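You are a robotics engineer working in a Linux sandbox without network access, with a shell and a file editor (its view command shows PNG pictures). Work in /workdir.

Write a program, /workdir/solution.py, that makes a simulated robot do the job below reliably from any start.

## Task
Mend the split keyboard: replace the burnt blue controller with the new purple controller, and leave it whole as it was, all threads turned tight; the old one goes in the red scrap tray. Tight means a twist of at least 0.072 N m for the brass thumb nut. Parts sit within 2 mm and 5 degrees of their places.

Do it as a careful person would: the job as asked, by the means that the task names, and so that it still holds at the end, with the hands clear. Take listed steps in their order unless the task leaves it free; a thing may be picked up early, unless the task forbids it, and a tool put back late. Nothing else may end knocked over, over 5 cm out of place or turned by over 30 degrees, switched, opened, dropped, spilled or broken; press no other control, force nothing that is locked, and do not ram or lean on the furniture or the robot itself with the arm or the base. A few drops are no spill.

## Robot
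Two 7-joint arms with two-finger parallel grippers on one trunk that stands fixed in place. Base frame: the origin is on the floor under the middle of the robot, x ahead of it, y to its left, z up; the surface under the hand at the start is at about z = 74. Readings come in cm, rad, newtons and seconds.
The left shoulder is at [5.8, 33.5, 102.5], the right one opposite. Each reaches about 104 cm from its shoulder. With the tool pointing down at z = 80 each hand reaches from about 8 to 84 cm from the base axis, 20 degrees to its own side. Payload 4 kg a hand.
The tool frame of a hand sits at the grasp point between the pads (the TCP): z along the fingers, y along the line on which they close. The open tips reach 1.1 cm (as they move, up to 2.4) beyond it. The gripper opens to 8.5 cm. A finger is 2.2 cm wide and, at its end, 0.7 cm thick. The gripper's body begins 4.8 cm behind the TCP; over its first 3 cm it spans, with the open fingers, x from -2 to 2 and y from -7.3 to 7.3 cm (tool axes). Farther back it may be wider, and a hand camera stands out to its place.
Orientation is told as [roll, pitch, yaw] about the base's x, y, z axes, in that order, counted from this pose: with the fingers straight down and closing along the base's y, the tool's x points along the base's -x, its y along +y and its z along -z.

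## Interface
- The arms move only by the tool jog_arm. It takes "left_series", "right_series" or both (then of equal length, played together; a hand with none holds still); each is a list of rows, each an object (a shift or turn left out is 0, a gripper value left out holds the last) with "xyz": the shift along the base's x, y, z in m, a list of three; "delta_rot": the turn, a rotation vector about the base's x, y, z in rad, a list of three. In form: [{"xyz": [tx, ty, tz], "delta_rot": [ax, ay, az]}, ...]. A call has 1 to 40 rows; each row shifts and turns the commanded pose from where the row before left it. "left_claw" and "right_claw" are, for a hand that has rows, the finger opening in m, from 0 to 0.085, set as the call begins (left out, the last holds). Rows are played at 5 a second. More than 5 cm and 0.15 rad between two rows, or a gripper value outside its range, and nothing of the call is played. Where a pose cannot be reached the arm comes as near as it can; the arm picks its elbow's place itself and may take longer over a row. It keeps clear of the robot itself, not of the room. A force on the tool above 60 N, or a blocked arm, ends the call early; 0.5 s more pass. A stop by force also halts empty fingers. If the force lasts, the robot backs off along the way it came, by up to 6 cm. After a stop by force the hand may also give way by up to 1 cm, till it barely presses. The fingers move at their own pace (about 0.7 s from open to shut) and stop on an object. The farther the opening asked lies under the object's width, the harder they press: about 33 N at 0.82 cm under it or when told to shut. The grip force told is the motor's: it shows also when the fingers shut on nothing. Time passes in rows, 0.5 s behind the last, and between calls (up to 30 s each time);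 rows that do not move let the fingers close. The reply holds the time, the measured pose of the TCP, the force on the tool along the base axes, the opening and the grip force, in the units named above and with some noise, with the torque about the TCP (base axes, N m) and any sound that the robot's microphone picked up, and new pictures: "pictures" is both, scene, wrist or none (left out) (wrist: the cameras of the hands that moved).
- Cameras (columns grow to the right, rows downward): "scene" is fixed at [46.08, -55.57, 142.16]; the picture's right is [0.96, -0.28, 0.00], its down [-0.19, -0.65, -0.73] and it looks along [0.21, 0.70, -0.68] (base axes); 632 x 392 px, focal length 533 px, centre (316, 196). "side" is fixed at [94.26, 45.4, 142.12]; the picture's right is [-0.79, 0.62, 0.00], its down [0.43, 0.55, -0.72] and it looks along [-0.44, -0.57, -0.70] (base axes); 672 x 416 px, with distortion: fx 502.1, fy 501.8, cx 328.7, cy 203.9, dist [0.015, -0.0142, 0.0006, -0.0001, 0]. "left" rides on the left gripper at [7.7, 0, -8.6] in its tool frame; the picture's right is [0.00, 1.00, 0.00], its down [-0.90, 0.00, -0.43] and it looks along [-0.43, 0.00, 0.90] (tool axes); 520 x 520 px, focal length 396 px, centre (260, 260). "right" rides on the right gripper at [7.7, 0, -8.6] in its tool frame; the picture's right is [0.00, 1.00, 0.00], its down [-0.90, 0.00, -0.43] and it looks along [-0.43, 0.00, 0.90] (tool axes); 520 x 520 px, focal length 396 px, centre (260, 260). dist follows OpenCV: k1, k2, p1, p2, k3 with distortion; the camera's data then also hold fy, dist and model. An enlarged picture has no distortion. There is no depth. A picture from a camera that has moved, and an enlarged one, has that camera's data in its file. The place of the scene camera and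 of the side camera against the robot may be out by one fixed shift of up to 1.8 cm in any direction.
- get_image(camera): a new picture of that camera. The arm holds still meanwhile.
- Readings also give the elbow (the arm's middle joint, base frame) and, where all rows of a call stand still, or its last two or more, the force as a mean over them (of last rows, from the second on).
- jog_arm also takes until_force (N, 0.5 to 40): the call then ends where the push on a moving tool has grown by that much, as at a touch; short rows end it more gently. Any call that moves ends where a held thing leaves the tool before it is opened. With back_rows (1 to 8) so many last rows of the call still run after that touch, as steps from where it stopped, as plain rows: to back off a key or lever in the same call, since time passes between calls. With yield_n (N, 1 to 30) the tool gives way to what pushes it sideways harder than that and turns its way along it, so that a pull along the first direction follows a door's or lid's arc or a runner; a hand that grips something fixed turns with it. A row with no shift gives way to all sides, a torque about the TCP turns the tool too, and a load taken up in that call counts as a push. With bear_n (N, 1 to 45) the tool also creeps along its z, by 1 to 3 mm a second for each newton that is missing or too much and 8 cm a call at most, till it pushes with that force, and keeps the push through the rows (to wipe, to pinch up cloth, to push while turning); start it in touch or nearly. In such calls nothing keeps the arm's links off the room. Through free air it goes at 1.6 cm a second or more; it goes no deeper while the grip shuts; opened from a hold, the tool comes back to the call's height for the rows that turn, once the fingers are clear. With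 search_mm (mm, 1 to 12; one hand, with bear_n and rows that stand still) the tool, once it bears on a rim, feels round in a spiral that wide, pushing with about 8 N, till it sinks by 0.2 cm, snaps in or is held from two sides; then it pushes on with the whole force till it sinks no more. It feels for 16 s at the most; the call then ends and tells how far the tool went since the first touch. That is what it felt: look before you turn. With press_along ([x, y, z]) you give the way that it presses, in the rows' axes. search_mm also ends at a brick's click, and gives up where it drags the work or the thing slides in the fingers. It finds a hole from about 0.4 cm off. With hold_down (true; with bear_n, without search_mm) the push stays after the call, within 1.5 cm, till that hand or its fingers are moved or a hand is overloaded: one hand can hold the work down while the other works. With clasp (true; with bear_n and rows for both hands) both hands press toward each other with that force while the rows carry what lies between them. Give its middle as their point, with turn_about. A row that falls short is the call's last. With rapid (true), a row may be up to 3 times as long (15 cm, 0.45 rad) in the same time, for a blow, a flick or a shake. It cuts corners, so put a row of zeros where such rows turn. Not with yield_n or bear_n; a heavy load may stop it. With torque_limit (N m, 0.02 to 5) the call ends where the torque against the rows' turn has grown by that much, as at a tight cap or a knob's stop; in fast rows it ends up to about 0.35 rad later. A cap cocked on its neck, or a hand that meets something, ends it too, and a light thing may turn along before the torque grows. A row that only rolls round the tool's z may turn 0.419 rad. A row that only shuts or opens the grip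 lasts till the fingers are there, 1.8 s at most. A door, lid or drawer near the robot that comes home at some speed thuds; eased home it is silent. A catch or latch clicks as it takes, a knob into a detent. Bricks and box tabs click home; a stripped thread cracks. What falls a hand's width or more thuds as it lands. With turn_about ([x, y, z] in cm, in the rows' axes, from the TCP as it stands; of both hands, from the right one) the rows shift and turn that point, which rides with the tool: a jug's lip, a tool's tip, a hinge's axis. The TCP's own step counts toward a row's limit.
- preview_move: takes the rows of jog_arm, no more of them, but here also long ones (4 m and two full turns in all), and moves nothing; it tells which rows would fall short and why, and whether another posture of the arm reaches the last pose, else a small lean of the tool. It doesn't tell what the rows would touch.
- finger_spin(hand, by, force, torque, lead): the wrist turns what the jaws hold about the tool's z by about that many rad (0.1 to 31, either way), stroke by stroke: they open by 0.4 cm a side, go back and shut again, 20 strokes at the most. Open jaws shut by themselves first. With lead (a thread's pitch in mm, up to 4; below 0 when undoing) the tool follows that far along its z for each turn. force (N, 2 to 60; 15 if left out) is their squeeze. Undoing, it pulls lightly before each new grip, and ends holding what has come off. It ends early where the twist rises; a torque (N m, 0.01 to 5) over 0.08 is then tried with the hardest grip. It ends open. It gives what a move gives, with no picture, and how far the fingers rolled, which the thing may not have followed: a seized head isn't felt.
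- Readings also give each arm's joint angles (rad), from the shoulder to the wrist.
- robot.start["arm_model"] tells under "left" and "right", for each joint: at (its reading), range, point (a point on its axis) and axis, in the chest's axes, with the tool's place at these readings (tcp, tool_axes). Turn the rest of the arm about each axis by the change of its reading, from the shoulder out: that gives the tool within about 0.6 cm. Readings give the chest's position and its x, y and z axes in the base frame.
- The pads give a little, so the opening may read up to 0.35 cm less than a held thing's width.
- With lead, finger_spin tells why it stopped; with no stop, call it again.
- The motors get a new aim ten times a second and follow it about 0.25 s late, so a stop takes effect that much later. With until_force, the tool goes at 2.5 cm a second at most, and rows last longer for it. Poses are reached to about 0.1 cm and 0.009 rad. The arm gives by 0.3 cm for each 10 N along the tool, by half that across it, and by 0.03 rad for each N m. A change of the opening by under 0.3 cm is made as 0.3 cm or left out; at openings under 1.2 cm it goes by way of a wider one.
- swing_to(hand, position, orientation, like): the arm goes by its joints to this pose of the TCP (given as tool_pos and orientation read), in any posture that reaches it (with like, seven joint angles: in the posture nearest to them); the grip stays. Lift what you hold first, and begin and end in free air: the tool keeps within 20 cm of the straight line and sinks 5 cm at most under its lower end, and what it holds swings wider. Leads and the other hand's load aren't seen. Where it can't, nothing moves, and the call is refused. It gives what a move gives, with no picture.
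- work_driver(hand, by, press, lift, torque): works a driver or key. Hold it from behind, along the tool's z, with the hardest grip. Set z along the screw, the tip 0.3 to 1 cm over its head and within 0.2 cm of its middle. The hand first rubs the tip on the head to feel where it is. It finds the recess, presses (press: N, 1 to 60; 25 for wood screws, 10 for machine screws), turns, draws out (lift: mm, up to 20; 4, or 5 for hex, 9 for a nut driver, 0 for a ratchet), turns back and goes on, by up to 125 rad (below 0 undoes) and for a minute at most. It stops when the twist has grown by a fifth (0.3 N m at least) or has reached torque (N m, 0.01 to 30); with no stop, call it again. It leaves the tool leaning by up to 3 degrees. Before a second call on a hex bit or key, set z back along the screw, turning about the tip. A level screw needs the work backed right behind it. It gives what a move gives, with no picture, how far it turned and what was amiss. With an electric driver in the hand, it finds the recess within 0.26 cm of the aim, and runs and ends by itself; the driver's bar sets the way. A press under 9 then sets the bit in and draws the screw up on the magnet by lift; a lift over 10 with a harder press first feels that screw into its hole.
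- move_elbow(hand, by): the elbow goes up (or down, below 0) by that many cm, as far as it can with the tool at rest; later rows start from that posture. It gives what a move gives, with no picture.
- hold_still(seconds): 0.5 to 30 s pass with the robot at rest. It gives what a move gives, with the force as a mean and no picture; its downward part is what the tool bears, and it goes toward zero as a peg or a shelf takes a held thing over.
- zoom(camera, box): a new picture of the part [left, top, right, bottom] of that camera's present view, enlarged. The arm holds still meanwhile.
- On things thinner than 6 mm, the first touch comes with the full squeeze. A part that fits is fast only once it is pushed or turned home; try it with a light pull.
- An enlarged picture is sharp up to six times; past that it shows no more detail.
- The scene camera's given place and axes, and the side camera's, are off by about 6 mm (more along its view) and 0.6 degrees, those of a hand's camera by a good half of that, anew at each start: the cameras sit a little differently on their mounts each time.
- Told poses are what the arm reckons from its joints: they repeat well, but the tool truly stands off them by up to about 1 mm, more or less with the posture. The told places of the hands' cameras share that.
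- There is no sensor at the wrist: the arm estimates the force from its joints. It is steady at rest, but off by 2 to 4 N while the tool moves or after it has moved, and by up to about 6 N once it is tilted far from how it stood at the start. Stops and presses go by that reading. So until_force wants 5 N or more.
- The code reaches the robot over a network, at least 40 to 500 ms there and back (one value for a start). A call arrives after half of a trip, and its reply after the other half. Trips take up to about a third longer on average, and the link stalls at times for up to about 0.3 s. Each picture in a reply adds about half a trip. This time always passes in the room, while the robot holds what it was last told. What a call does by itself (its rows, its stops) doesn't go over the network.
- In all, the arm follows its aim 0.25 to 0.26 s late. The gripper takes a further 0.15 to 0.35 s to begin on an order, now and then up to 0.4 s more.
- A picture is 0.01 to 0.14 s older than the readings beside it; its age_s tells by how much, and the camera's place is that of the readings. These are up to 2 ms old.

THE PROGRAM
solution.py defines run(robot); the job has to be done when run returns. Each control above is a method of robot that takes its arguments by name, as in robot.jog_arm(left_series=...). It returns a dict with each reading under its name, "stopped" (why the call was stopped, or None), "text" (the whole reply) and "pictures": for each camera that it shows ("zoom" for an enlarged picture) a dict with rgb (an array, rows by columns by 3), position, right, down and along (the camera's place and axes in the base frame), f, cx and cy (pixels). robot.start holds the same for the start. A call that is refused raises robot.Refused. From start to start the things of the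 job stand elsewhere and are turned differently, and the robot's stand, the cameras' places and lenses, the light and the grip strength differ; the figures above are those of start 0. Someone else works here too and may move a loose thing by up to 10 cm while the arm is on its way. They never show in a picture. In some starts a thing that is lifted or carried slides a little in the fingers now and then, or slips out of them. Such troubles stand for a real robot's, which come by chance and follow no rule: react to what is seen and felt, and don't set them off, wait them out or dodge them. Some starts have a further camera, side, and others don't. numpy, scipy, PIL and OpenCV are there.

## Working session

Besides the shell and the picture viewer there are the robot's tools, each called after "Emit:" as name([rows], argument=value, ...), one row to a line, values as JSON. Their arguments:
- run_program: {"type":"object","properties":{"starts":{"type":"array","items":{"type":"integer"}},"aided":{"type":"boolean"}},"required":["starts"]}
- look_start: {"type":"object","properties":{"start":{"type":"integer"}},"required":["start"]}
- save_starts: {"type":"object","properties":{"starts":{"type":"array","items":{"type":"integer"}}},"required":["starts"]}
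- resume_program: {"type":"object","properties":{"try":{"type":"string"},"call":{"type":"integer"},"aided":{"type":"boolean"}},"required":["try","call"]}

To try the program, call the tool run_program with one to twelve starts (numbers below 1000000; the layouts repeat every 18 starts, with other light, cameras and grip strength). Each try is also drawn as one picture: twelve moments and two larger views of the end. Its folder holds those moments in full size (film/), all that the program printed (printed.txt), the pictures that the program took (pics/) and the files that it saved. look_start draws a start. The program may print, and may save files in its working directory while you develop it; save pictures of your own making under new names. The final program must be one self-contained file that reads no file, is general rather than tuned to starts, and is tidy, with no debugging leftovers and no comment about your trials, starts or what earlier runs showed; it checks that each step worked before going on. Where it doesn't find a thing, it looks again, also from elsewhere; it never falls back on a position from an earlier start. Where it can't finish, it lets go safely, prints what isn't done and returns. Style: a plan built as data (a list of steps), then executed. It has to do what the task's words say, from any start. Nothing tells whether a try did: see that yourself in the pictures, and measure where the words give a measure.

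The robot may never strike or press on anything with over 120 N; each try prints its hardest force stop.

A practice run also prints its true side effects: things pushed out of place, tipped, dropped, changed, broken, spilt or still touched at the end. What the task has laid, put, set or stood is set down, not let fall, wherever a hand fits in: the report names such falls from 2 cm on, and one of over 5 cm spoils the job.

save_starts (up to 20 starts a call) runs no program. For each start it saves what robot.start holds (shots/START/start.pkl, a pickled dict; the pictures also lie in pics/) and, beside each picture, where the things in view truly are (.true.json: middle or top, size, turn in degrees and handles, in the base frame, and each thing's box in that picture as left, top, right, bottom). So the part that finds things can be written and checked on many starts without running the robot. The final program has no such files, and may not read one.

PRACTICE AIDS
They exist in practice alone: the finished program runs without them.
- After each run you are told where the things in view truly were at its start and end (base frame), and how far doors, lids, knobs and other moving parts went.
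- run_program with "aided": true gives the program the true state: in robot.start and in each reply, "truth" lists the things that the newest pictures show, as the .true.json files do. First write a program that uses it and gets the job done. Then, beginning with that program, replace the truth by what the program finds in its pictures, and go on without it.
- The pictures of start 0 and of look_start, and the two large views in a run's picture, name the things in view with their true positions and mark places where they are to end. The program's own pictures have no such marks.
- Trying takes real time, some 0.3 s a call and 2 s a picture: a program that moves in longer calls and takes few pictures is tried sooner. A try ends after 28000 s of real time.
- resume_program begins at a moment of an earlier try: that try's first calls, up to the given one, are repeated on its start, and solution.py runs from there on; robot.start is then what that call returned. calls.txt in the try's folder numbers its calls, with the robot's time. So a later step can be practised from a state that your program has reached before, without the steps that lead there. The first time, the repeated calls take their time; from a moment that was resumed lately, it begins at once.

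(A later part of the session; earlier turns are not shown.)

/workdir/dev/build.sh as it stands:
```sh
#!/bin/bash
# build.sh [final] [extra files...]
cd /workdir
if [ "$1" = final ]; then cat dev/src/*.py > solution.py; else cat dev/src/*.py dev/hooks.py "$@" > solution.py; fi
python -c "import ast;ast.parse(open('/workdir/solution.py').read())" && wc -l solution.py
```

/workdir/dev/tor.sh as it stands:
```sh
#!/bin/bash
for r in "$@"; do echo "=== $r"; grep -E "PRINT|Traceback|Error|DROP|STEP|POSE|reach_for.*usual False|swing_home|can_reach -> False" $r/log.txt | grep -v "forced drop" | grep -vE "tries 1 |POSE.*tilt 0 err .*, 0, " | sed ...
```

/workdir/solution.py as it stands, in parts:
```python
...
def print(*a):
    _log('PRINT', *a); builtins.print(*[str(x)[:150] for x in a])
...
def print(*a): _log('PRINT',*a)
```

```bash
cd /workdir && dev/tor.sh runs/033_* | grep -v "^.*DROP" | cut -c1-150 | head -120; grep -c DROP runs/033_*/log.txt
```

```text
=== runs/033_start13
204.2 #68 POSE 33 near nut true [54.9, -9.6, 74.5] tilt 180 err (([ 0.02, -0.06, 0.08]), 180, 81)
204.2 #69 reach_for near nut hand [ 54.8 -9.9 76.9 -0. -30. 73.2] span 1.6 play 0.70 bite 0.30 risk 1.50 detour 2.87
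267.3 #93 POSE 36 near nut true [62.7, -14.7, 74.9] tilt 180 err (([-0.03, 0.01, -0. ]), 180, -159)
267.3 #94 reach_for near nut hand [ 62.8 -16. 76.7 0. 55. -83. ] span 1.6 play 1.15 bite 0.45 risk 0.54 detour 2.47
322.7 #117 POSE 39 near nut true [62.8, -16.3, 75.2] tilt 90 err (([-0.03, -0.07, -0.05]), 90, -178)
322.7 #118 reach_for near nut hand [ 63.2 -16.8 77. -5.3 -0. 150. ] span 1.6 play 1.15 bite 0.55 risk 0.14 detour 1.17
419.9 #159 STEP ok take off the near nut tries 2 time 365
571.5 #203 reach_for far nut hand [ 59.9 -13.3 77.4 0. 15. -107.1] span 1.6 play 1.15 bite 0.44 risk 0.22 detour 1.00
656.1 #244 STEP ok take off the far nut tries 2 time 236
701.9 #270 POSE 65 guard true [59.4, -23.9, 75.0] tilt 15 err (([-0.02, -0.04, 0.01]), 15, 180)
701.9 #271 reach_for guard hand [ 59.4 -23.9 75.8 -0. 0. -100. ] span 7.8 play 0.70 bite 0.72 risk 0.52 detour 1.00
789.5 #312 STEP ok take off the guard tries 2 time 133
879.4 #362 STEP ok unplug the display tries 2 time 89
1017.8 #431 STEP ok put the burnt controller in the scrap tray tries 2 time 138
1091.9 #465 POSE 110 new controller true [55.1, -9.4, 75.1] tilt 161 err (([-0.04, -0.03, -0.05]), 160, 0)
1091.9 #465 can_reach -> False
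1091.9 #466 reach_for new controller hand [ 53.3 -10.7 77.5 -15.6 -43.9 52.7] span 1.8 play 1.15 bite 0.40 risk 0.65 detour 1.65
1203.0 #516 STEP ok plug in the new controller tries 2 time 185
1379.0 #609 STEP ok put the guard back tries 2 time 112
1610.3 #693 STEP ok screw the near nut tight tries 2 time 231
1845.3 #777 STEP ok screw the far nut tight tries 2 time 235
=== runs/033_start14
250.6 #86 STEP ok take off the near nut tries 2 time 193
478.4 #166 POSE 44 display true [63.5, -13.8, 74.7] tilt 90 err (([-0.07, -0.05, -0.11]), 89, -48)
478.4 #167 reach_for display hand [ 63.4 -13.7 77.3 0.9 15. -81. ] span 3.8 play 0.70 bite 0.40 risk 0.92 detour 1.40
538.6 #190 POSE 47 display true [64.2, -33.8, 74.9] tilt 180 err (([-0.04, -0.06, -0.01]), 177, 0)
538.6 #191 reach_for display hand [ 61.3 -33. 76.6 -0.1 -55. -16.1] span 1.4 play 1.15 bite 0.33 risk 1.01 detour 1.71
663.8 #241 STEP ok unplug the display tries 2 time 233
712.6 #266 POSE 59 burnt controller true [65.6, 3.5, 74.9] tilt 87 err (([-0.01, 0. , -0.09]), 81, -12)
737.9 #274 POSE 60 burnt controller true [65.6, 3.5, 74.9] tilt 87 err (([ 0.03, -0.02, -0.03]), 82, -19)
737.9 #275 can_reach -> False
737.9 #276 reach_for burnt controller hand [ 65.6 3.3 77.8 3.2 30. -76.4] span 3.3 play 0.70 bite 0.31 risk 1.53 detour 1.53
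794.6 #298 POSE 62 burnt controller true [68.5, 12.3, 74.8] tilt 173 err (([ 0.01, -0.04, -0.02]), 168, 178)
794.6 #298 STEP ok put the burnt controller in the scrap tray tries 2 time 130
1016.0 #407 reach_for guard hand [ 66.1 -15.5 75.2 0. 0. -82.8] span 7.8 play 0.70 bite 0.30 risk 1.26 detour 1.00
1117.7 #454 STEP ok put the guard back tries 2 time 175
1378.8 #536 STEP ok screw the near nut tight tries 2 time 261
1451.4 #570 POSE 121 far nut true [67.2, -20.9, 74.5] tilt 180 err (([-0. , -0.09, -0.03]), 180, -24)
1451.4 #571 reach_for far nut hand [ 67.3 -21.5 76.6 -0. -30. 98.9] span 1.6 play 1.15 bite 0.57 risk 0.43 detour 2.73
1516.7 #595 POSE 124 far nut true [70.3, -29.5, 74.9] tilt 180 err (([-0.01, -0.06, -0.01]), 179, -112)
1516.7 #596 reach_for far nut hand [ 69.3 -28.8 76.6 -0.1 -55. -37.8] span 1.6 play 1.15 bite 0.48 risk 0.50 detour 2.32
1758.9 #669 STEP ok screw the far nut tight tries 2 time 380
=== runs/033_start15
250.7 #86 STEP ok take off the near nut tries 2 time 192
446.6 #147 STEP ok take off the far nut tries 2 time 195
578.2 #215 STEP ok unplug the display tries 2 time 96
627.8 #240 POSE 58 burnt controller true [61.9, 5.9, 74.4] tilt 173 err (([-0.12, 0.04, 0.06]), 173, 0)
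652.6 #248 POSE 59 burnt controller true [61.9, 5.9, 74.4] tilt 173 err (([-0.16, 0.05, 0.11]), 175, 0)
652.6 #249 reach_for burnt controller hand [61.7 6. 76.6 -0.8 0. 23.3] span 1.8 play 1.15 bite 0.49 risk 0.08 detour 5.89
707.8 #271 POSE 61 burnt controller true [60.2, 14.9, 74.8] tilt 173 err (([-0.11, -0.02, 0.05]), 173, 1)
707.8 #271 STEP ok put the burnt controller in the scrap tray tries 2 time 129
835.0 #330 STEP ok plug in the new controller tries 2 time 127
874.4 #348 PRINT plug in the display: the display is no longer where it was
945.5 #385 STEP ok plug in the display tries 2 time 110
1019.4 #420 reach_for guard hand [ 65.5 -15.1 75.3 0. 0. -91.8] span 7.8 play 0.70 bite 0.30 risk 1.26 detour 1.00
1121.0 #467 STEP ok put the guard back tries 2 time 175
1194.1 #501 POSE 120 near nut true [65.7, -21.5, 74.5] tilt 180 err (([-0.01, 0.08, 0.08]), 179, -15)
1194.1 #502 reach_for near nut hand [ 65.1 -21.8 76.7 -1.5 -30. 38.7] span 1.6 play 1.15 bite 0.44 risk 0.35 detour 2.62
1260.0 #526 POSE 123 near nut true [69.4, -30.5, 75.2] tilt 90 err (([-0.07, 0.03, -0.04]), 91, 2)
1260.0 #527 reach_for near nut hand [ 69.3 -29.9 77. 4.5 0. -103.3] span 1.6 play 1.15 bite 0.55 risk 0.07 detour 1.19
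1498.0 #600 STEP ok screw the near nut tight tries 2 time 377
1744.9 #685 STEP ok screw the far nut tight tries 2 time 246
=== runs/033_start16
254.4 #86 STEP ok take off the near nut tries 2 time 196
412.3 #129 reach_for far nut hand [ 63.7 -4.1 76.6 0. 0. -79. ] span 1.6 play 0.70 bite 0.46 risk 0.37 detour 1.00
503.4 #170 STEP ok take off the far nut tries 2 time 248
588.3 #214 POSE 53 display true [58.8, -4.8, 74.5] tilt 180 err (([ 0.01, -0.06, 0.05]), 177, 0)
588.3 #215 reach_for display hand [ 56.9 -5.7 76.6 2.8 -45. 19.5] span 1.4 play 1.15 bite 0.27 risk 1.24 detour 1.90
666.1 #246 reach_for display hand [ 55.7 -22.2 77.1 0. 0. -89.3] span 1.4 play 1.15 bite 0.52 risk 0.18 detour 1.00
743.9 #278 PRINT unplug the display: the display is no longer where it was
784.8 #297 reach_for display hand [ 59.6 -22.2 77. 0. 0. -100.9] span 3.8 play 1.15 bite 0.52 risk 0.24 detour 1.00
894.3 #344 STEP ok unplug the display tries 3 time 355
1044.2 #413 STEP ok put the burnt controller in the scrap tray tries 2 time 149
1198.7 #487 POSE 121 display true [55.9, -16.3, 74.9] tilt 180 err (([ 0.01, -0.05, 0.04]), 175, 0)
1198.7 #488 reach_for display hand [ 53. -15.6 76.7 -0. -55. -14.4] span 1.4 play 1.15 bite 0.25 risk 1.53 detour 1.73
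1331.4 #545 STEP ok plug in the display tries 2 time 214
1404.7 #580 reach_for guard hand [ 60.2 -12.6 75.7 0. 0. -102.8] span 7.8 play 0.70 bite 0.23 risk 1.61 detour 1.00
1506.0 #627 STEP ok put the guard back tries 2 time 174
1602.8 #669 POSE 157 near nut true [48.3, -18.4, 74.8] tilt 90 err (([ 0.04, -0.03, 0.02]), 92, 1)
1602.8 #670 reach_for near nut hand [ 47.8 -18.4 76.7 4.2 0. -20.3] span 1.6 play 1.15 bite 0.55 risk 0.04 detour 1.20
1844.1 #741 STEP ok screw the near nut tight tries 2 time 338
=== runs/033_start7
249.2 #86 STEP ok take off the near nut tries 2 time 197
480.0 #166 POSE 44 display true [61.9, -0.2, 74.5] tilt 180 err (([-0.02, -0.02, 0.01]), 180, -1)
480.0 #167 reach_for display hand [ 60.6 -1.9 76.5 -0. -45. 53.1] span 1.4 play 1.15 bite 0.24 risk 1.40 detour 1.94
556.0 #198 reach_for display hand [ 59.8 -18.7 77.1 0. 0. -114.4] span 1.4 play 1.15 bite 0.52 risk 0.12 detour 1.00
638.1 #239 STEP ok unplug the display tries 2 time 203
708.5 #273 reach_for burnt controller hand [ 66. 6.3 77.8 0. 30. -95.7] span 3.3 play 0.70 bite 0.56 risk 0.73 detour 1.01
787.9 #302 POSE 74 burnt controller true [64.0, 34.4, 74.8] tilt 173 err (([ 0.07, 0.05, -0.16]), 162, -1)
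787.9 #302 STEP ok put the burnt controller in the scrap tray tries 2 time 149
903.2 #361 STEP ok plug in the new controller tries 2 time 115
1040.1 #436 reach_for guard hand [ 67.8 -3.9 76.2 0. 0. -15.2] span 3.8 play 1.15 bite 0.30 risk 1.19 detour 1.00
1133.1 #483 STEP ok put the guard back tries 2 time 159
1224.5 #529 PRINT screw the near nut tight: the move was stopped: stopped in row 10 (right hand): the held thing left the tool; the commanded pose is 
1246.8 #540 POSE 131 near nut true [71.1, -0.9, 74.8] tilt 90 err (([-0.02, 0.06, -0.06]), 88, -11)
1246.8 #541 reach_for near nut hand [ 70.9 -0.3 76.6 4.8 0. -86.9] span 1.6 play 1.15 bite 0.56 risk 0.23 detour 1.14
1475.0 #614 STEP ok screw the near nut tight tries 3 time 341
1561.3 #654 POSE 149 far nut true [63.8, 0.2, 74.7] tilt 41 err (([-0.02, 0.05, -0.07]), 41, 122)
1561.3 #655 reach_for far nut hand [63.2 -0.2 77. -5.7 0. 49.7] span 1.6 play 1.15 bite 0.51 risk 0.10 detour 1.00
1795.4 #728 STEP ok screw the far nut tight tries 2 time 320
=== runs/033_start8
202.7 #70 reach_for near nut hand [ 62.6 -19.1 77.1 0. 30. -90.9] span 1.6 play 1.15 bite 0.51 risk 0.25 detour 1.00
298.8 #111 STEP ok take off the near nut tries 2 time 244
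448.3 #154 POSE 45 far nut true [63.6, -20.0, 74.9] tilt 180 err (([ 0.2 , -0.01, -0.06]), 133, 48)
448.3 #155 reach_for far nut hand [ 63.6 -19.5 77. -4.2 -0. -55.6] span 1.6 play 0.70 bite 0.45 risk 0.42 detour 1.90
505.8 #178 POSE 48 far nut true [63.5, -27.0, 75.2] tilt 90 err (([ 0.16, -0.01, -0. ]), 89, 0)
505.8 #179 reach_for far nut hand [ 63.9 -26.5 77. -3.4 0. -104. ] span 1.6 play 1.15 bite 0.56 risk 0.13 detour 1.15
600.7 #220 STEP ok take off the far nut tries 2 time 301
645.5 #246 POSE 61 guard true [60.9, -29.0, 75.1] tilt 16 err (([ 0.12, 0.03, -0.02]), 15, 0)
645.5 #247 reach_for guard hand [ 61. -29. 75.9 0.3 0. -93.9] span 7.8 play 0.70 bite 0.72 risk 0.51 detour 1.00
729.7 #288 STEP ok take off the guard tries 2 time 129
818.6 #338 POSE 78 burnt controller true [61.9, -10.6, 76.8] tilt 27 err (([ 0.09, 0.03, -0.03]), 26, 0)
850.9 #352 POSE 83 burnt controller true [61.9, -10.6, 76.8] tilt 27 err (([ 0.09, 0.04, -0.04]), 27, 0)
850.9 #353 reach_for burnt controller hand [ 62. -10.5 78.9 -1. 0. -36.9] span 1.8 play 1.15 bite 0.65 risk 0.05 detour 1.06
900.8 #375 STEP ok put the burnt controller in the scrap tray tries 2 time 138
975.0 #409 POSE 98 new controller true [59.4, -15.3, 74.4] tilt 173 err (([0.07, 0.04, 0.13]), 171, 179)
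975.0 #410 reach_for new controller hand [ 59.5 -15.4 76.6 0. -30. 83.3] span 3.3 play 1.15 bite 0.50 risk 0.91 detour 2.74
1037.9 #434 POSE 101 new controller true [56.8, -20.3, 75.3] tilt 87 err (([ 0.13, 0.01, -0.02]), 87, 20)
1037.9 #435 reach_for new controller hand [ 57. -19.8 77.4 -1. 0. -90.7] span 3.3 play 1.15 bite 0.83 risk 0.29 detour 1.10
runs/033_start13/log.txt:9
runs/033_start14/log.txt:6
runs/033_start15/log.txt:8
runs/033_start16/log.txt:7
runs/033_start7/log.txt:7
runs/033_start8/log.txt:8
```

```bash
cd /workdir && cp solution.py dev/old/v33_torture.py && dev/build.sh final && cp solution.py dev/old/final_a.py && md5sum solution.py && grep -nE "open\(|pickle|truth|TODO|DEV" solution.py
```

```text
1519 solution.py
067689ae23f5da8ddeda31e0921e7f41  solution.py
```

Emit:
run_program(starts=[56,57,58,59,60,61,62,63,64,65,66,67])

```text
start 56: the program ran to its end; ended at 1021 s after 387 calls; force stops 0; side effects: none; picture: runs/034_start56/film.png
truly, at the start (base frame, cm): green acrylic guard middle [55.2, -0.2, 77.6], turned -90.0 degrees; new purple controller middle [55.8, -10.7, 75.0], turned -106.0 degrees; red display module middle [55.4, -0.2, 76.8], turned -90.0 degrees; brass thumb nut middle [58.4, -1.5, 78.3], turned -90.0 degrees; brass thumb nut middle [52.0, 1.1, 78.3], turned -90.0 degrees; burnt blue controller middle [56.0, -0.2, 75.9], turned -90.0 degrees; scrap top [54.9, 28.1, 74.4], turned -80.0 degrees; red scrap tray middle [54.9, 28.1, 75.1], turned -80.0 degrees; beige spares tray middle [57.4, -17.4, 74.6], turned -106.0 degrees; split keyboard half middle [54.0, 5.0, 76.3], turned -90.0 degrees; split keyboard leaflet middle [83.6, 4.9, 87.3], turned -91.0 degrees; yellow duster middle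 [54.3, 55.7, 76.7], its own corners [[56.0, 51.5, 74.5], [65.8, 55.3, 74.5], [58.3, 49.2, 74.5], [43.0, 56.3, 74.1]], 25% lying open; blue cloth basket middle [58.0, 56.0, 75.7], turned -90.0 degrees
truly, at the end (base frame, cm): green acrylic guard middle [55.2, -0.1, 77.6], turned -90.0 degrees; new purple controller middle [56.0, -0.2, 75.9], turned -90.0 degrees; red display module middle [55.4, -0.2, 76.8], turned -90.0 degrees; brass thumb nut middle [58.4, -1.5, 78.3], turned -95.0 degrees; brass thumb nut middle [52.0, 1.1, 78.3], turned -109.0 degrees; burnt blue controller middle [54.3, 27.4, 75.0], turned -38.0 degrees; scrap top [54.9, 28.1, 74.4], turned -80.0 degrees; beige spares tray middle [57.4, -17.4, 74.6], turned -106.0 degrees; split keyboard half middle [54.0, 5.0, 76.3], turned -90.0 degrees; yellow duster middle [54.3, 55.7, 76.7], its own corners [[56.0, 51.5, 74.5], [65.8, 55.3, 74.5], [58.3, 49.2, 74.5], [43.0, 56.3, 74.1]], 25% lying open
The keyboard is mended.

start 57: the program ran to its end; ended at 1038 s after 389 calls; force stops 0; side effects: none; picture: runs/034_start57/film.png
truly, at the start (base frame, cm): green acrylic guard middle [60.2, -5.2, 77.6], turned -90.0 degrees; new purple controller middle [58.8, -18.7, 75.0], turned -96.0 degrees; red display module middle [60.4, -5.2, 76.8], turned -90.0 degrees; brass thumb nut middle [63.4, -6.5, 78.3], turned -90.0 degrees; brass thumb nut middle [57.0, -3.9, 78.3], turned -90.0 degrees; burnt blue controller middle [61.0, -5.2, 75.9], turned -90.0 degrees; scrap top [62.0, 19.3, 74.4], turned -69.0 degrees; beige spares tray middle [61.5, -25.0, 74.6], turned -96.0 degrees; red scrap tray middle [62.0, 19.3, 75.1], turned -69.0 degrees; split keyboard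 half middle [59.0, 0.0, 76.3], turned -90.0 degrees
truly, at the end (base frame, cm): green acrylic guard middle [60.1, -5.1, 77.6], turned -91.0 degrees; new purple controller middle [60.9, -5.2, 75.9], turned -91.0 degrees; red display module middle [60.2, -5.2, 76.8], turned -91.0 degrees; brass thumb nut middle [63.2, -6.5, 78.3], turned -88.0 degrees; brass thumb nut middle [56.9, -3.8, 78.3], turned -85.0 degrees; burnt blue controller middle [61.4, 18.7, 75.0], turned -47.0 degrees; scrap top [62.0, 19.4, 74.4], turned -69.0 degrees; beige spares tray middle [61.6, -25.0, 74.6], turned -97.0 degrees; split keyboard half middle [59.0, 0.1, 76.3], turned -91.0 degrees; yellow duster middle [59.3, 50.7, 76.7], its own corners [[61.0, 46.5, 74.5], [70.8, 50.3, 74.5], [63.3, 44.2, 74.5], [48.0, 51.3, 74.1]], 25% lying open
The keyboard is mended.

start 58: the program ran to its end; ended at 1022 s after 387 calls; force stops 0; side effects: none; picture: runs/034_start58/film.png
truly, at the start (base frame, cm): green acrylic guard middle [60.2, -5.2, 77.6], turned -90.0 degrees; new purple controller middle [57.6, -22.9, 75.0], turned -85.0 degrees; red display module middle [60.4, -5.2, 76.8], turned -90.0 degrees; brass thumb nut middle [63.4, -6.5, 78.3], turned -90.0 degrees; brass thumb nut middle [57.0, -3.9, 78.3], turned -90.0 degrees; burnt blue controller middle [61.0, -5.2, 75.9], turned -90.0 degrees; scrap top [61.2, 22.7, 74.4], turned -102.0 degrees; red scrap tray middle [61.2, 22.7, 75.1], turned -102.0 degrees; split keyboard half middle [59.0, 0.0, 76.3], turned -90.0 degrees; beige spares tray middle [61.6, -28.6, 74.6], turned -85.0 degrees; yellow duster middle [59.3, 50.6, 76.7], its own corners [[61.1, 46.4, 74.5], [70.8, 50.3, 74.5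], [63.3, 44.2, 74.5], [48.0, 51.2, 74.1]], 25% lying open; blue cloth basket middle [63.0, 51.0, 75.7], turned -90.0 degrees
truly, at the end (base frame, cm): green acrylic guard middle [60.1, -5.1, 77.6], turned -91.0 degrees; new purple controller middle [60.9, -5.2, 75.8], turned -92.0 degrees; red display module middle [60.3, -5.2, 76.8], turned -91.0 degrees; brass thumb nut middle [63.3, -6.6, 78.3], turned -68.0 degrees; brass thumb nut middle [56.9, -3.8, 78.3], turned -69.0 degrees; burnt blue controller middle [60.6, 22.1, 75.0], turned -45.0 degrees; scrap top [61.2, 22.7, 74.4], turned -102.0 degrees; beige spares tray middle [61.6, -28.6, 74.6], turned -85.0 degrees; split keyboard half middle [59.0, 0.0, 76.3], turned -92.0 degrees; yellow duster middle [59.3, 50.6, 76.7], its own corners [[61.1, 46.4, 74.5], [70.8, 50.3, 74.5], [63.3, 44.2, 74.5], [48.0, 51.2, 74.1]], 25% lying open
The keyboard is mended.

start 59: the program ran to its end; ended at 1181 s after 387 calls; force stops 0; side effects: none; picture: runs/034_start59/film.png
truly, at the start (base frame, cm): green acrylic guard middle [65.2, -5.2, 77.6], turned -90.0 degrees; new purple controller middle [63.1, -22.9, 75.0], turned -101.0 degrees; red display module middle [65.4, -5.2, 76.8], turned -90.0 degrees; brass thumb nut middle [68.4, -6.5, 78.3], turned -90.0 degrees; brass thumb nut middle [62.0, -3.9, 78.3], turned -90.0 degrees; burnt blue controller middle [66.0, -5.2, 75.9], turned -90.0 degrees; scrap top [58.8, 18.9, 74.4], turned -112.0 degrees; red scrap tray middle [58.8, 18.9, 75.1], turned -112.0 degrees; beige spares tray middle [65.4, -29.5, 74.6], turned -101.0 degrees; split keyboard half middle [64.0, 0.0, 76.3], turned -90.0 degrees; yellow duster middle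 [64.3, 50.7, 76.7], its own corners [[66.0, 46.5, 74.5], [75.8, 50.3, 74.5], [68.3, 44.2, 74.5], [53.0, 51.3, 74.1]], 25% lying open
truly, at the end (base frame, cm): green acrylic guard middle [65.4, -5.2, 77.6], turned -89.0 degrees; new purple controller middle [66.1, -5.2, 75.9], turned -89.0 degrees; red display module middle [65.5, -5.2, 76.8], turned -89.0 degrees; brass thumb nut middle [68.5, -6.5, 78.3], turned -86.0 degrees; brass thumb nut middle [62.1, -3.9, 78.3], turned -81.0 degrees; burnt blue controller middle [58.2, 18.4, 75.0], turned -45.0 degrees; scrap top [58.9, 19.0, 74.4], turned -112.0 degrees; beige spares tray middle [65.4, -29.5, 74.6], turned -101.0 degrees; split keyboard half middle [64.0, 0.0, 76.3], turned -89.0 degrees
The keyboard is mended.

start 60: the program ran to its end; ended at 1042 s after 385 calls; force stops 0; side effects: none; picture: runs/034_start60/film.png
truly, at the start (base frame, cm): green acrylic guard middle [60.2, -5.2, 77.6], turned -90.0 degrees; new purple controller middle [58.4, -19.2, 75.0], turned -89.0 degrees; red display module middle [60.4, -5.2, 76.8], turned -90.0 degrees; brass thumb nut middle [63.4, -6.5, 78.3], turned -90.0 degrees; brass thumb nut middle [57.0, -3.9, 78.3], turned -90.0 degrees; burnt blue controller middle [61.0, -5.2, 75.9], turned -90.0 degrees; scrap top [60.2, 18.1, 74.4], turned -119.0 degrees; beige spares tray middle [62.0, -25.1, 74.6], turned -89.0 degrees; split keyboard half middle [59.0, 0.0, 76.3], turned -90.0 degrees; red scrap tray middle [60.2, 18.1, 75.1], turned -119.0 degrees
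truly, at the end (base frame, cm): green acrylic guard middle [60.2, -5.2, 77.6], turned -90.0 degrees; new purple controller middle [60.9, -5.3, 75.9], turned -90.0 degrees; red display module middle [60.3, -5.3, 76.8], turned -90.0 degrees; brass thumb nut middle [63.3, -6.6, 78.3], turned -85.0 degrees; brass thumb nut middle [56.9, -4.0, 78.3], turned -78.0 degrees; burnt blue controller middle [60.0, 17.5, 75.0], turned -49.0 degrees; scrap top [60.1, 18.1, 74.4], turned -119.0 degrees; beige spares tray middle [62.0, -25.1, 74.6], turned -89.0 degrees; split keyboard half middle [58.9, -0.1, 76.3], turned -91.0 degrees; yellow duster middle [59.3, 50.6, 76.7], its own corners [[61.1, 46.4, 74.5], [70.8, 50.3, 74.5], [63.3, 44.2, 74.5], [48.0, 51.2, 74.1]], 25% lying open
truly, parts that move: brown parts box left front ear turns from 90 (shut) to 0 (open) degrees: -0 at the start, -0 to -0 on the way, -0 at the end; brown parts box left side turns from 90 (shut) to 0 (open) degrees: 0 at the start, 0 to 0 on the way, 0 at the end; brown parts box left back ear turns from 90 (shut) to 0 (open) degrees: 0 at the start, 0 to 0 on the way, 0 at the end
The keyboard is mended.

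start 61: the program ran to its end; ended at 1055 s after 389 calls; force stops 0; side effects: none; picture: runs/034_start61/film.png
truly, at the start (base frame, cm): green acrylic guard middle [65.2, 4.8, 77.6], turned -90.0 degrees; new purple controller middle [62.7, -10.4, 75.0], turned -117.0 degrees; red display module middle [65.4, 4.8, 76.8], turned -90.0 degrees; brass thumb nut middle [68.4, 3.5, 78.3], turned -90.0 degrees; brass thumb nut middle [62.0, 6.1, 78.3], turned -90.0 degrees; burnt blue controller middle [66.0, 4.8, 75.9], turned -90.0 degrees; scrap top [64.5, 32.7, 74.4], turned -99.0 degrees; beige spares tray middle [63.1, -17.4, 74.6], turned -117.0 degrees; red scrap tray middle [64.5, 32.7, 75.1], turned -99.0 degrees; split keyboard half middle [64.0, 10.0, 76.3], turned -90.0 degrees
truly, at the end (base frame, cm): green acrylic guard middle [65.1, 4.8, 77.6], turned -91.0 degrees; new purple controller middle [65.9, 4.8, 75.9], turned -91.0 degrees; red display module middle [65.2, 4.8, 76.8], turned -91.0 degrees; brass thumb nut middle [68.2, 3.4, 78.3], turned -111.0 degrees; brass thumb nut middle [61.9, 6.1, 78.3], turned -109.0 degrees; burnt blue controller middle [64.4, 32.5, 75.0], turned -42.0 degrees; scrap top [64.5, 32.7, 74.4], turned -99.0 degrees; split keyboard half middle [63.9, 10.0, 76.3], turned -91.0 degrees; split keyboard leaflet middle [93.5, 4.2, 87.3], turned -103.0 degrees; beige spares tray middle [63.1, -17.4, 74.6], turned -117.0 degrees; red scrap tray middle [64.5, 32.7, 75.1], turned -99.0 degrees
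The keyboard is mended.

start 62: the program ran to its end; ended at 1016 s after 381 calls; force stops 0; side effects: none; picture: runs/034_start62/film.png
truly, at the start (base frame, cm): green acrylic guard middle [60.2, -10.2, 77.6], turned -90.0 degrees; new purple controller middle [56.8, -20.6, 75.0], turned -97.0 degrees; red display module middle [60.4, -10.2, 76.8], turned -90.0 degrees; brass thumb nut middle [63.4, -11.5, 78.3], turned -90.0 degrees; brass thumb nut middle [57.0, -8.9, 78.3], turned -90.0 degrees; burnt blue controller middle [61.0, -10.2, 75.9], turned -90.0 degrees; scrap top [53.9, 13.1, 74.4], turned -82.0 degrees; beige spares tray middle [59.5, -26.9, 74.6], turned -97.0 degrees; red scrap tray middle [53.9, 13.1, 75.1], turned -82.0 degrees; split keyboard half middle [59.0, -5.0, 76.3], turned -90.0 degrees
truly, at the end (base frame, cm): green acrylic guard middle [60.0, -10.2, 77.6], turned -91.0 degrees; new purple controller middle [60.8, -10.3, 75.9], turned -91.0 degrees; red display module middle [60.2, -10.3, 76.8], turned -91.0 degrees; brass thumb nut middle [63.2, -11.6, 78.3], turned -95.0 degrees; brass thumb nut middle [56.8, -8.9, 78.3], turned -85.0 degrees; burnt blue controller middle [53.3, 12.5, 75.0], turned -46.0 degrees; scrap top [53.9, 13.1, 74.4], turned -82.0 degrees; beige spares tray middle [59.6, -26.9, 74.6], turned -97.0 degrees; split keyboard half middle [58.9, -5.1, 76.3], turned -91.0 degrees; red scrap tray middle [53.9, 13.1, 75.1], turned -82.0 degrees; yellow duster middle [59.3, 45.7, 76.7], its own corners [[61.0, 41.5, 74.5], [70.8, 45.3, 74.5], [63.3, 39.2, 74.5], [48.0, 46.3, 74.1]], 25% lying open
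The keyboard is mended.

start 63: the program ran to its end; ended at 1051 s after 395 calls; force stops 0; side effects: none; picture: runs/034_start63/film.png
truly, at the start (base frame, cm): green acrylic guard middle [65.2, -0.2, 77.6], turned -90.0 degrees; new purple controller middle [62.7, -15.9, 75.0], turned -80.0 degrees; red display module middle [65.4, -0.2, 76.8], turned -90.0 degrees; brass thumb nut middle [68.4, -1.5, 78.3], turned -90.0 degrees; brass thumb nut middle [62.0, 1.1, 78.3], turned -90.0 degrees; burnt blue controller middle [66.0, -0.2, 75.9], turned -90.0 degrees; scrap top [60.7, 23.8, 74.4], turned -79.0 degrees; red scrap tray middle [60.7, 23.8, 75.1], turned -79.0 degrees; beige spares tray middle [67.1, -21.2, 74.6], turned -80.0 degrees; split keyboard half middle [64.0, 5.0, 76.3], turned -90.0 degrees
truly, at the end (base frame, cm): green acrylic guard middle [65.2, -0.2, 77.6], turned -90.0 degrees; new purple controller middle [66.0, -0.2, 75.9], turned -90.0 degrees; red display module middle [65.4, -0.2, 76.8], turned -90.0 degrees; brass thumb nut middle [68.4, -1.5, 78.3], turned -71.0 degrees; brass thumb nut middle [62.0, 1.1, 78.3], turned -76.0 degrees; burnt blue controller middle [60.2, 23.2, 75.0], turned -44.0 degrees; scrap top [60.8, 23.8, 74.4], turned -79.0 degrees; beige spares tray middle [67.2, -21.2, 74.6], turned -80.0 degrees; split keyboard half middle [64.0, 5.0, 76.3], turned -90.0 degrees
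The keyboard is mended.

start 64: the program ran to its end; ended at 1074 s after 387 calls; force stops 0; side effects: none; picture: runs/034_start64/film.png
truly, at the start (base frame, cm): green acrylic guard middle [65.2, -0.2, 77.6], turned -90.0 degrees; new purple controller middle [62.1, -14.5, 75.0], turned -96.0 degrees; red display module middle [65.4, -0.2, 76.8], turned -90.0 degrees; brass thumb nut middle [68.4, -1.5, 78.3], turned -90.0 degrees; brass thumb nut middle [62.0, 1.1, 78.3], turned -90.0 degrees; burnt blue controller middle [66.0, -0.2, 75.9], turned -90.0 degrees; scrap top [62.1, 21.5, 74.4], turned -83.0 degrees; beige spares tray middle [65.0, -20.8, 74.6], turned -96.0 degrees; red scrap tray middle [62.1, 21.5, 75.1], turned -83.0 degrees; split keyboard half middle [64.0, 5.0, 76.3], turned -90.0 degrees
truly, at the end (base frame, cm): green acrylic guard middle [65.4, -0.3, 77.6], turned -90.0 degrees; new purple controller middle [66.1, -0.3, 75.8], turned -90.0 degrees; red display module middle [65.5, -0.3, 76.8], turned -89.0 degrees; brass thumb nut middle [68.5, -1.6, 78.3], turned -85.0 degrees; brass thumb nut middle [62.1, 1.0, 78.3], turned -90.0 degrees; burnt blue controller middle [61.6, 20.9, 75.0], turned -46.0 degrees; scrap top [62.1, 21.5, 74.4], turned -83.0 degrees; beige spares tray middle [65.0, -20.8, 74.6], turned -96.0 degrees; split keyboard half middle [64.1, 4.9, 76.3], turned -90.0 degrees
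The keyboard is mended.

start 65: the program ran to its end; ended at 1043 s after 388 calls; force stops 0; side effects: none; picture: runs/034_start65/film.png
truly, at the start (base frame, cm): green acrylic guard middle [60.2, -0.2, 77.6], turned -90.0 degrees; new purple controller middle [56.6, -11.5, 75.0], turned -100.0 degrees; red display module middle [60.4, -0.2, 76.8], turned -90.0 degrees; brass thumb nut middle [63.4, -1.5, 78.3], turned -90.0 degrees; brass thumb nut middle [57.0, 1.1, 78.3], turned -90.0 degrees; burnt blue controller middle [61.0, -0.2, 75.9], turned -90.0 degrees; scrap top [60.2, 22.9, 74.4], turned -88.0 degrees; beige spares tray middle [59.0, -18.0, 74.6], turned -100.0 degrees; red scrap tray middle [60.2, 22.9, 75.1], turned -88.0 degrees; split keyboard half middle [59.0, 5.0, 76.3], turned -90.0 degrees; yellow duster middle [59.3, 55.7, 76.7], its own corners [[61.0, 51.5, 74.5], [70.8, 55.3, 74.5], [63.3, 49.2, 74.5], [48.0, 56.3, 74.1]], 25% lying open; split keyboard leaflet middle [89.5, 1.2, 87.3], turned -84.0 degrees
truly, at the end (base frame, cm): green acrylic guard middle [60.3, 0.0, 77.6], turned -90.0 degrees; new purple controller middle [61.0, -0.1, 75.9], turned -90.0 degrees; red display module middle [60.4, -0.1, 76.8], turned -89.0 degrees; brass thumb nut middle [63.4, -1.4, 78.3], turned -89.0 degrees; brass thumb nut middle [57.0, 1.2, 78.3], turned -86.0 degrees; burnt blue controller middle [59.6, 22.3, 75.0], turned -44.0 degrees; scrap top [60.2, 23.0, 74.4], turned -88.0 degrees; beige spares tray middle [59.0, -17.9, 74.6], turned -100.0 degrees; split keyboard half middle [59.0, 5.1, 76.3], turned -90.0 degrees; yellow duster middle [59.3, 55.7, 76.7], its own corners [[61.0, 51.5, 74.5],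 [70.8, 55.3, 74.5], [63.3, 49.2, 74.5], [48.0, 56.3, 74.1]], 25% lying open
The keyboard is mended.

start 66: the program ran to its end; ended at 1037 s after 387 calls; force stops 0; side effects: none; picture: runs/034_start66/film.png
truly, at the start (base frame, cm): green acrylic guard middle [55.2, -10.2, 77.6], turned -90.0 degrees; new purple controller middle [54.4, -23.7, 75.0], turned -118.0 degrees; red display module middle [55.4, -10.2, 76.8], turned -90.0 degrees; brass thumb nut middle [58.4, -11.5, 78.3], turned -90.0 degrees; brass thumb nut middle [52.0, -8.9, 78.3], turned -90.0 degrees; burnt blue controller middle [56.0, -10.2, 75.9], turned -90.0 degrees; scrap top [50.6, 17.6, 74.4], turned -67.0 degrees; beige spares tray middle [54.7, -30.6, 74.6], turned -118.0 degrees; red scrap tray middle [50.6, 17.6, 75.1], turned -67.0 degrees; split keyboard half middle [54.0, -5.0, 76.3], turned -90.0 degrees; split keyboard leaflet middle [84.1, -11.8, 87.3], turned -82.0 degrees; yellow duster middle [54.3, 45.6, 76.7], its own corners [[56.1, 41.4, 74.5], [65.8, 45.3, 74.5], [58.3, 39.2, 74.5], [43.0, 46.2, 74.1]], 25% lying open
truly, at the end (base frame, cm): green acrylic guard middle [55.3, -10.4, 77.6], turned -89.0 degrees; new purple controller middle [56.1, -10.4, 75.9], turned -89.0 degrees; red display module middle [55.5, -10.4, 76.8], turned -89.0 degrees; brass thumb nut middle [58.5, -11.7, 78.3], turned -87.0 degrees; brass thumb nut middle [52.1, -9.2, 78.3], turned -89.0 degrees; burnt blue controller middle [49.9, 17.0, 75.0], turned -41.0 degrees; scrap top [50.6, 17.6, 74.4], turned -67.0 degrees; beige spares tray middle [54.7, -30.6, 74.6], turned -118.0 degrees; split keyboard half middle [54.0, -5.2, 76.3], turned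 -89.0 degrees; yellow duster middle [54.3, 45.6, 76.7], its own corners [[56.1, 41.4, 74.5], [65.8, 45.3, 74.5], [58.3, 39.2, 74.5], [43.0, 46.2, 74.1]], 25% lying open; split keyboard leaflet middle [84.1, -11.8, 87.3], turned -82.0 degrees; blue cloth basket middle [58.0, 46.0, 75.7], turned -90.0 degrees
The keyboard is mended.

start 67: the program ran to its end; ended at 1019 s after 389 calls; force stops 0; side effects: none; picture: runs/034_start67/film.png
truly, at the start (base frame, cm): green acrylic guard middle [55.2, -5.2, 77.6], turned -90.0 degrees; new purple controller middle [55.4, -15.2, 75.0], turned -100.0 degrees; red display module middle [55.4, -5.2, 76.8], turned -90.0 degrees; brass thumb nut middle [58.4, -6.5, 78.3], turned -90.0 degrees; brass thumb nut middle [52.0, -3.9, 78.3], turned -90.0 degrees; burnt blue controller middle [56.0, -5.2, 75.9], turned -90.0 degrees; scrap top [51.1, 17.3, 74.4], turned -82.0 degrees; red scrap tray middle [51.1, 17.3, 75.1], turned -82.0 degrees; beige spares tray middle [57.8, -21.7, 74.6], turned -100.0 degrees; split keyboard half middle [54.0, 0.0, 76.3], turned -90.0 degrees; yellow duster middle [54.3, 50.7, 76.7], its own corners [[56.0, 46.5, 74.5], [65.8, 50.3, 74.5], [58.3, 44.2, 74.5], [43.0, 51.3, 74.1]], 25% lying open; blue cloth basket middle [58.0, 51.0, 75.7], turned -90.0 degrees
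truly, at the end (base frame, cm): green acrylic guard middle [55.1, -5.4, 77.6], turned -90.0 degrees; new purple controller middle [55.8, -5.4, 75.9], turned -90.0 degrees; red display module middle [55.2, -5.4, 76.8], turned -90.0 degrees; brass thumb nut middle [58.2, -6.8, 78.3], turned -93.0 degrees; brass thumb nut middle [51.8, -4.1, 78.3], turned -91.0 degrees; burnt blue controller middle [50.5, 16.5, 75.0], turned -41.0 degrees; scrap top [51.1, 17.3, 74.4], turned -82.0 degrees; beige spares tray middle [57.8, -21.7, 74.6], turned -100.0 degrees; split keyboard half middle [53.8, -0.2, 76.3], turned -90.0 degrees; yellow duster middle [54.3, 50.7, 76.7], its own corners [[56.0, 46.5, 74.5], [65.8, 50.3, 74.5], [58.3, 44.2, 74.5], [43.0, 51.3, 74.1]], 25% lying open; blue cloth basket middle [58.0, 51.0, 75.7], turned -90.0 degrees
The keyboard is mended.
```

```bash
cd /workdir && ls runs/034_start56 && head -c 600 runs/034_start56/calls.txt && echo ... && for r in runs/034_*; do echo "$r: $(grep -c finger_spin $r/calls.txt) spins; $(cat $r/printed.txt | tr '\n' '|')"; done; grep -n finger_spin runs/034_start56/calls.txt | cut -c1-400
```

```text
calls.txt
film
film.png
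pics
printed.txt
solution.py
1 3.5 s jog_arm
2 5.7 s jog_arm
3 5.8 s get_image
4 8.6 s jog_arm
5 8.8 s get_image
6 11.7 s jog_arm
7 11.8 s get_image
8 16.9 s jog_arm
9 17.0 s get_image
10 20.3 s jog_arm
11 24.9 s jog_arm
12 26.1 s jog_arm
13 28.1 s jog_arm
14 28.2 s zoom
15 30.7 s jog_arm
16 30.8 s zoom
17 33.5 s jog_arm
18 33.5 s zoom
19 40.0 s jog_arm
20 40.1 s zoom
21 42.6 s jog_arm
22 42.7 s zoom
23 45.1 s jog_arm
24 45.2 s zoom
25 53.2 s jog_arm
26 53.3 s get_image
27 56.0 s jog_arm
28 56.1 s get_image
29 56.4 s zoom
30 58.8 s jog_arm
31 59.8 s jog_arm
32 60.8 s jog_arm
33 61.8 s jog_arm
34 62.8 s jog_arm
35 64.4 s j...
runs/034_start56: 4 spins; The keyboard is mended.|
runs/034_start57: 4 spins; The keyboard is mended.|
runs/034_start58: 4 spins; The keyboard is mended.|
runs/034_start59: 4 spins; The keyboard is mended.|
runs/034_start60: 4 spins; The keyboard is mended.|
runs/034_start61: 4 spins; The keyboard is mended.|
runs/034_start62: 4 spins; The keyboard is mended.|
runs/034_start63: 4 spins; The keyboard is mended.|
runs/034_start64: 4 spins; The keyboard is mended.|
runs/034_start65: 4 spins; The keyboard is mended.|
runs/034_start66: 4 spins; The keyboard is mended.|
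runs/034_start67: 4 spins; The keyboard is mended.|
52:52 173.1 s finger_spin
88:88 311.5 s finger_spin
324:324 824.6 s finger_spin
383:383 1012.0 s finger_spin
```

View /workdir/runs/034_start63/film.png

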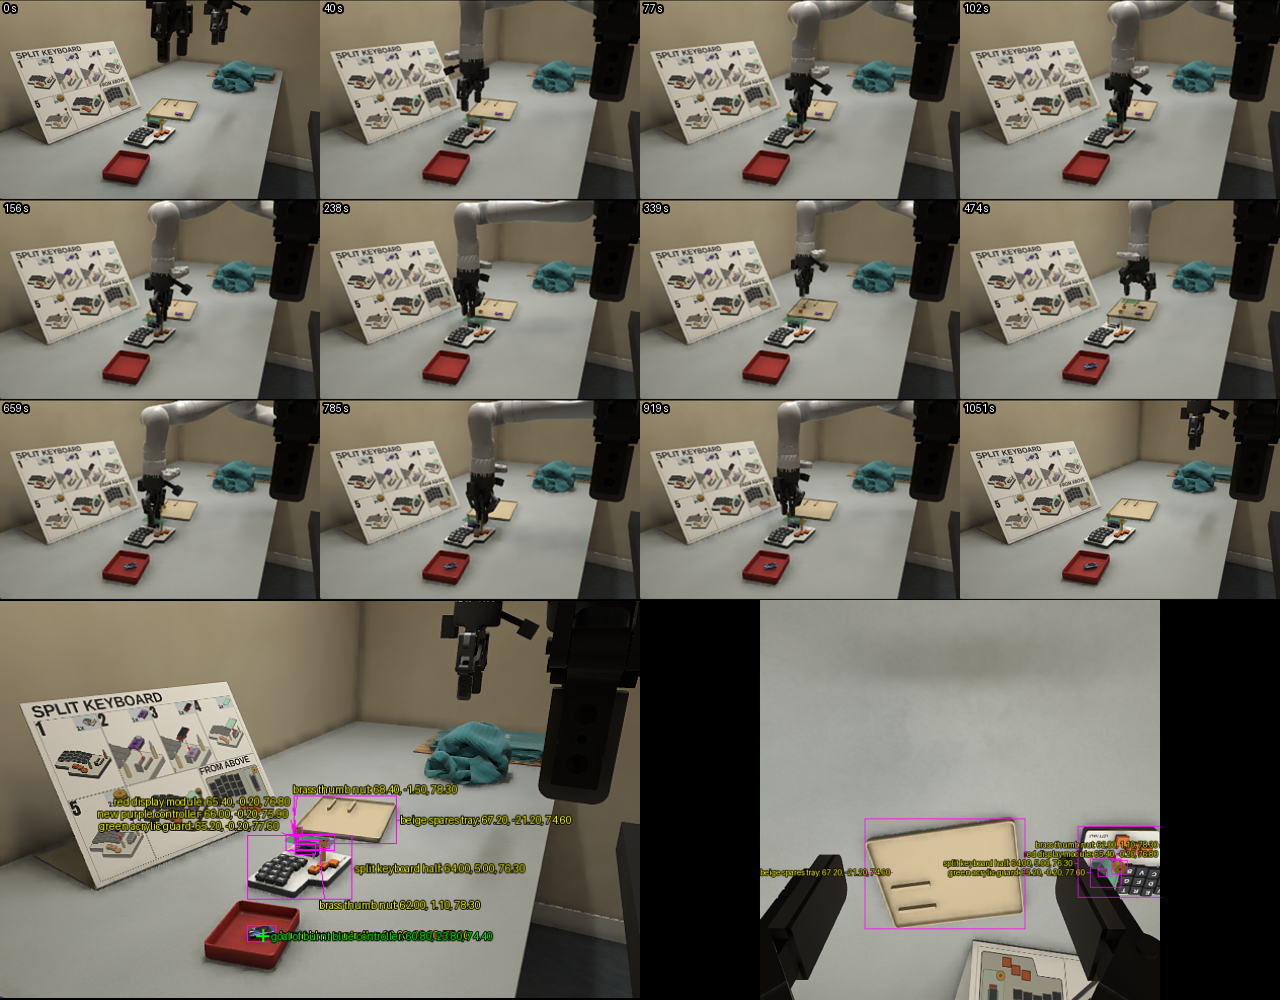

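```bash
cd /workdir && cat > dev/x_twist.py <<'EOF'
def run(robot):
    def nuts(r): return [(t['centre'][0], t['centre'][2], t.get('yaw')) for t in r.get('truth', []) if 'brass' in t['name']]
    z = {"xyz": [0, 0, 0], "delta_rot": [0, 0, 0]}
    print([l for l in robot.start['text'].split('\n') if 'torque' in l or 'stopp' in l or 'roll' in l][:4])
    r = robot.jog_arm(right_series=[z] * 8, right_claw=0.0, pictures="wrist")
    base = robot.hold_still(seconds=2)['right_ft_torque'][2]
    print('gap', r['right_finger_gap'], r['right_grip_force'], 'base', base, nuts(r))
    for k, a in enumerate([-0.004] * 4 + [-0.01] * 4 + [-0.03] * 3):
        r = robot.jog_arm(right_series=[{"delta_rot": [0, 0, a]}, z, z], pictures="wrist")
        h = robot.hold_still(seconds=2)
        print(k, 'yaw %.3f' % h['right_orientation'][2], 'twist %.3f' % (h['right_ft_torque'][2] - base), nuts(r))
EOF
cp dev/x_twist.py solution.py
```

```text
(no output)
```

Emit:
resume_program(try="034_start56", call=383, aided=true)

```text
start 56: the program ran to its end; ended at 1060 s after 24 calls; force stops 0; side effects: sk nut is still touched; picture: runs/035_start56/film.png
truly, at the start (base frame, cm): green acrylic guard middle [55.2, -0.2, 77.6], turned -90.0 degrees; new purple controller middle [55.8, -10.7, 75.0], turned -106.0 degrees; red display module middle [55.4, -0.2, 76.8], turned -90.0 degrees; brass thumb nut middle [58.4, -1.5, 78.3], turned -90.0 degrees; brass thumb nut middle [52.0, 1.1, 78.3], turned -90.0 degrees; burnt blue controller middle [56.0, -0.2, 75.9], turned -90.0 degrees; scrap top [54.9, 28.1, 74.4], turned -80.0 degrees; red scrap tray middle [54.9, 28.1, 75.1], turned -80.0 degrees; beige spares tray middle [57.4, -17.4, 74.6], turned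 -106.0 degrees; split keyboard half middle [54.0, 5.0, 76.3], turned -90.0 degrees; split keyboard leaflet middle [83.6, 4.9, 87.3], turned -91.0 degrees; yellow duster middle [54.3, 55.7, 76.7], its own corners [[56.0, 51.5, 74.5], [65.8, 55.3, 74.5], [58.3, 49.2, 74.5], [43.0, 56.3, 74.1]], 25% lying open; blue cloth basket middle [58.0, 56.0, 75.7], turned -90.0 degrees
truly, at the end (base frame, cm): green acrylic guard middle [55.2, -0.1, 77.6], turned -90.0 degrees; new purple controller middle [56.0, -0.2, 75.9], turned -90.0 degrees; red display module middle [55.4, -0.2, 76.8], turned -90.0 degrees; brass thumb nut middle [58.4, -1.5, 78.3], turned -97.0 degrees; brass thumb nut middle [52.0, 1.1, 78.3], turned -109.0 degrees; burnt blue controller middle [54.3, 27.4, 75.0], turned -38.0 degrees; scrap top [54.9, 28.1, 74.4], turned -80.0 degrees; split keyboard half middle [54.0, 5.0, 76.3], turned -90.0 degrees; beige spares tray middle [57.4, -17.4, 74.6], turned -106.0 degrees; split keyboard leaflet middle [83.6, 4.9, 87.3], turned -91.0 degrees; red scrap tray middle [54.9, 28.1, 75.1], turned -80.0 degrees; yellow duster middle [54.3, 55.7, 76.7], its own corners [[56.0, 51.5, 74.5], [65.8, 55.3, 74.5], [58.3, 49.2, 74.5], [43.0, 56.3, 74.1]], 25% lying open
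['left_ft_torque: [0.18, -0.12, 0.12]', 'right_ft_torque: [-0.31, 0.41, 0.34]', 'fingers rolled: 3.019', 'stopped: the twist at the wrist rose to the torque asked for']
gap 1.6 30.7 base 0.35 [(58.4, 78.3, -95.0), (52.0, 78.3, -109.0)]
0 yaw -2.216 twist -0.040 [(58.4, 78.3, -95.0), (52.0, 78.3, -109.0)]
1 yaw -2.225 twist -0.140 [(58.4, 78.3, -95.0), (52.0, 78.3, -109.0)]
2 yaw -2.225 twist -0.170 [(58.4, 78.3, -95.0), (52.0, 78.3, -109.0)]
3 yaw -2.234 twist -0.150 [(58.4, 78.3, -96.0), (52.0, 78.3, -109.0)]
4 yaw -2.242 twist -0.200 [(58.4, 78.3, -96.0), (52.0, 78.3, -109.0)]
5 yaw -2.252 twist -0.190 [(58.4, 78.3, -96.0), (52.0, 78.3, -109.0)]
6 yaw -2.260 twist -0.150 [(58.4, 78.3, -96.0), (52.0, 78.3, -109.0)]
7 yaw -2.273 twist -0.180 [(58.4, 78.3, -96.0), (52.0, 78.3, -109.0)]
8 yaw -2.297 twist -0.230 [(58.4, 78.3, -97.0), (52.0, 78.3, -109.0)]
9 yaw -2.335 twist -0.360 [(58.4, 78.3, -97.0), (52.0, 78.3, -109.0)]
10 yaw -2.362 twist -0.260 [(58.4, 78.3, -97.0), (52.0, 78.3, -109.0)]
```

```bash
cd /workdir && cp dev/old/final_a.py solution.py && md5sum solution.py
```

```text
067689ae23f5da8ddeda31e0921e7f41  solution.py
```

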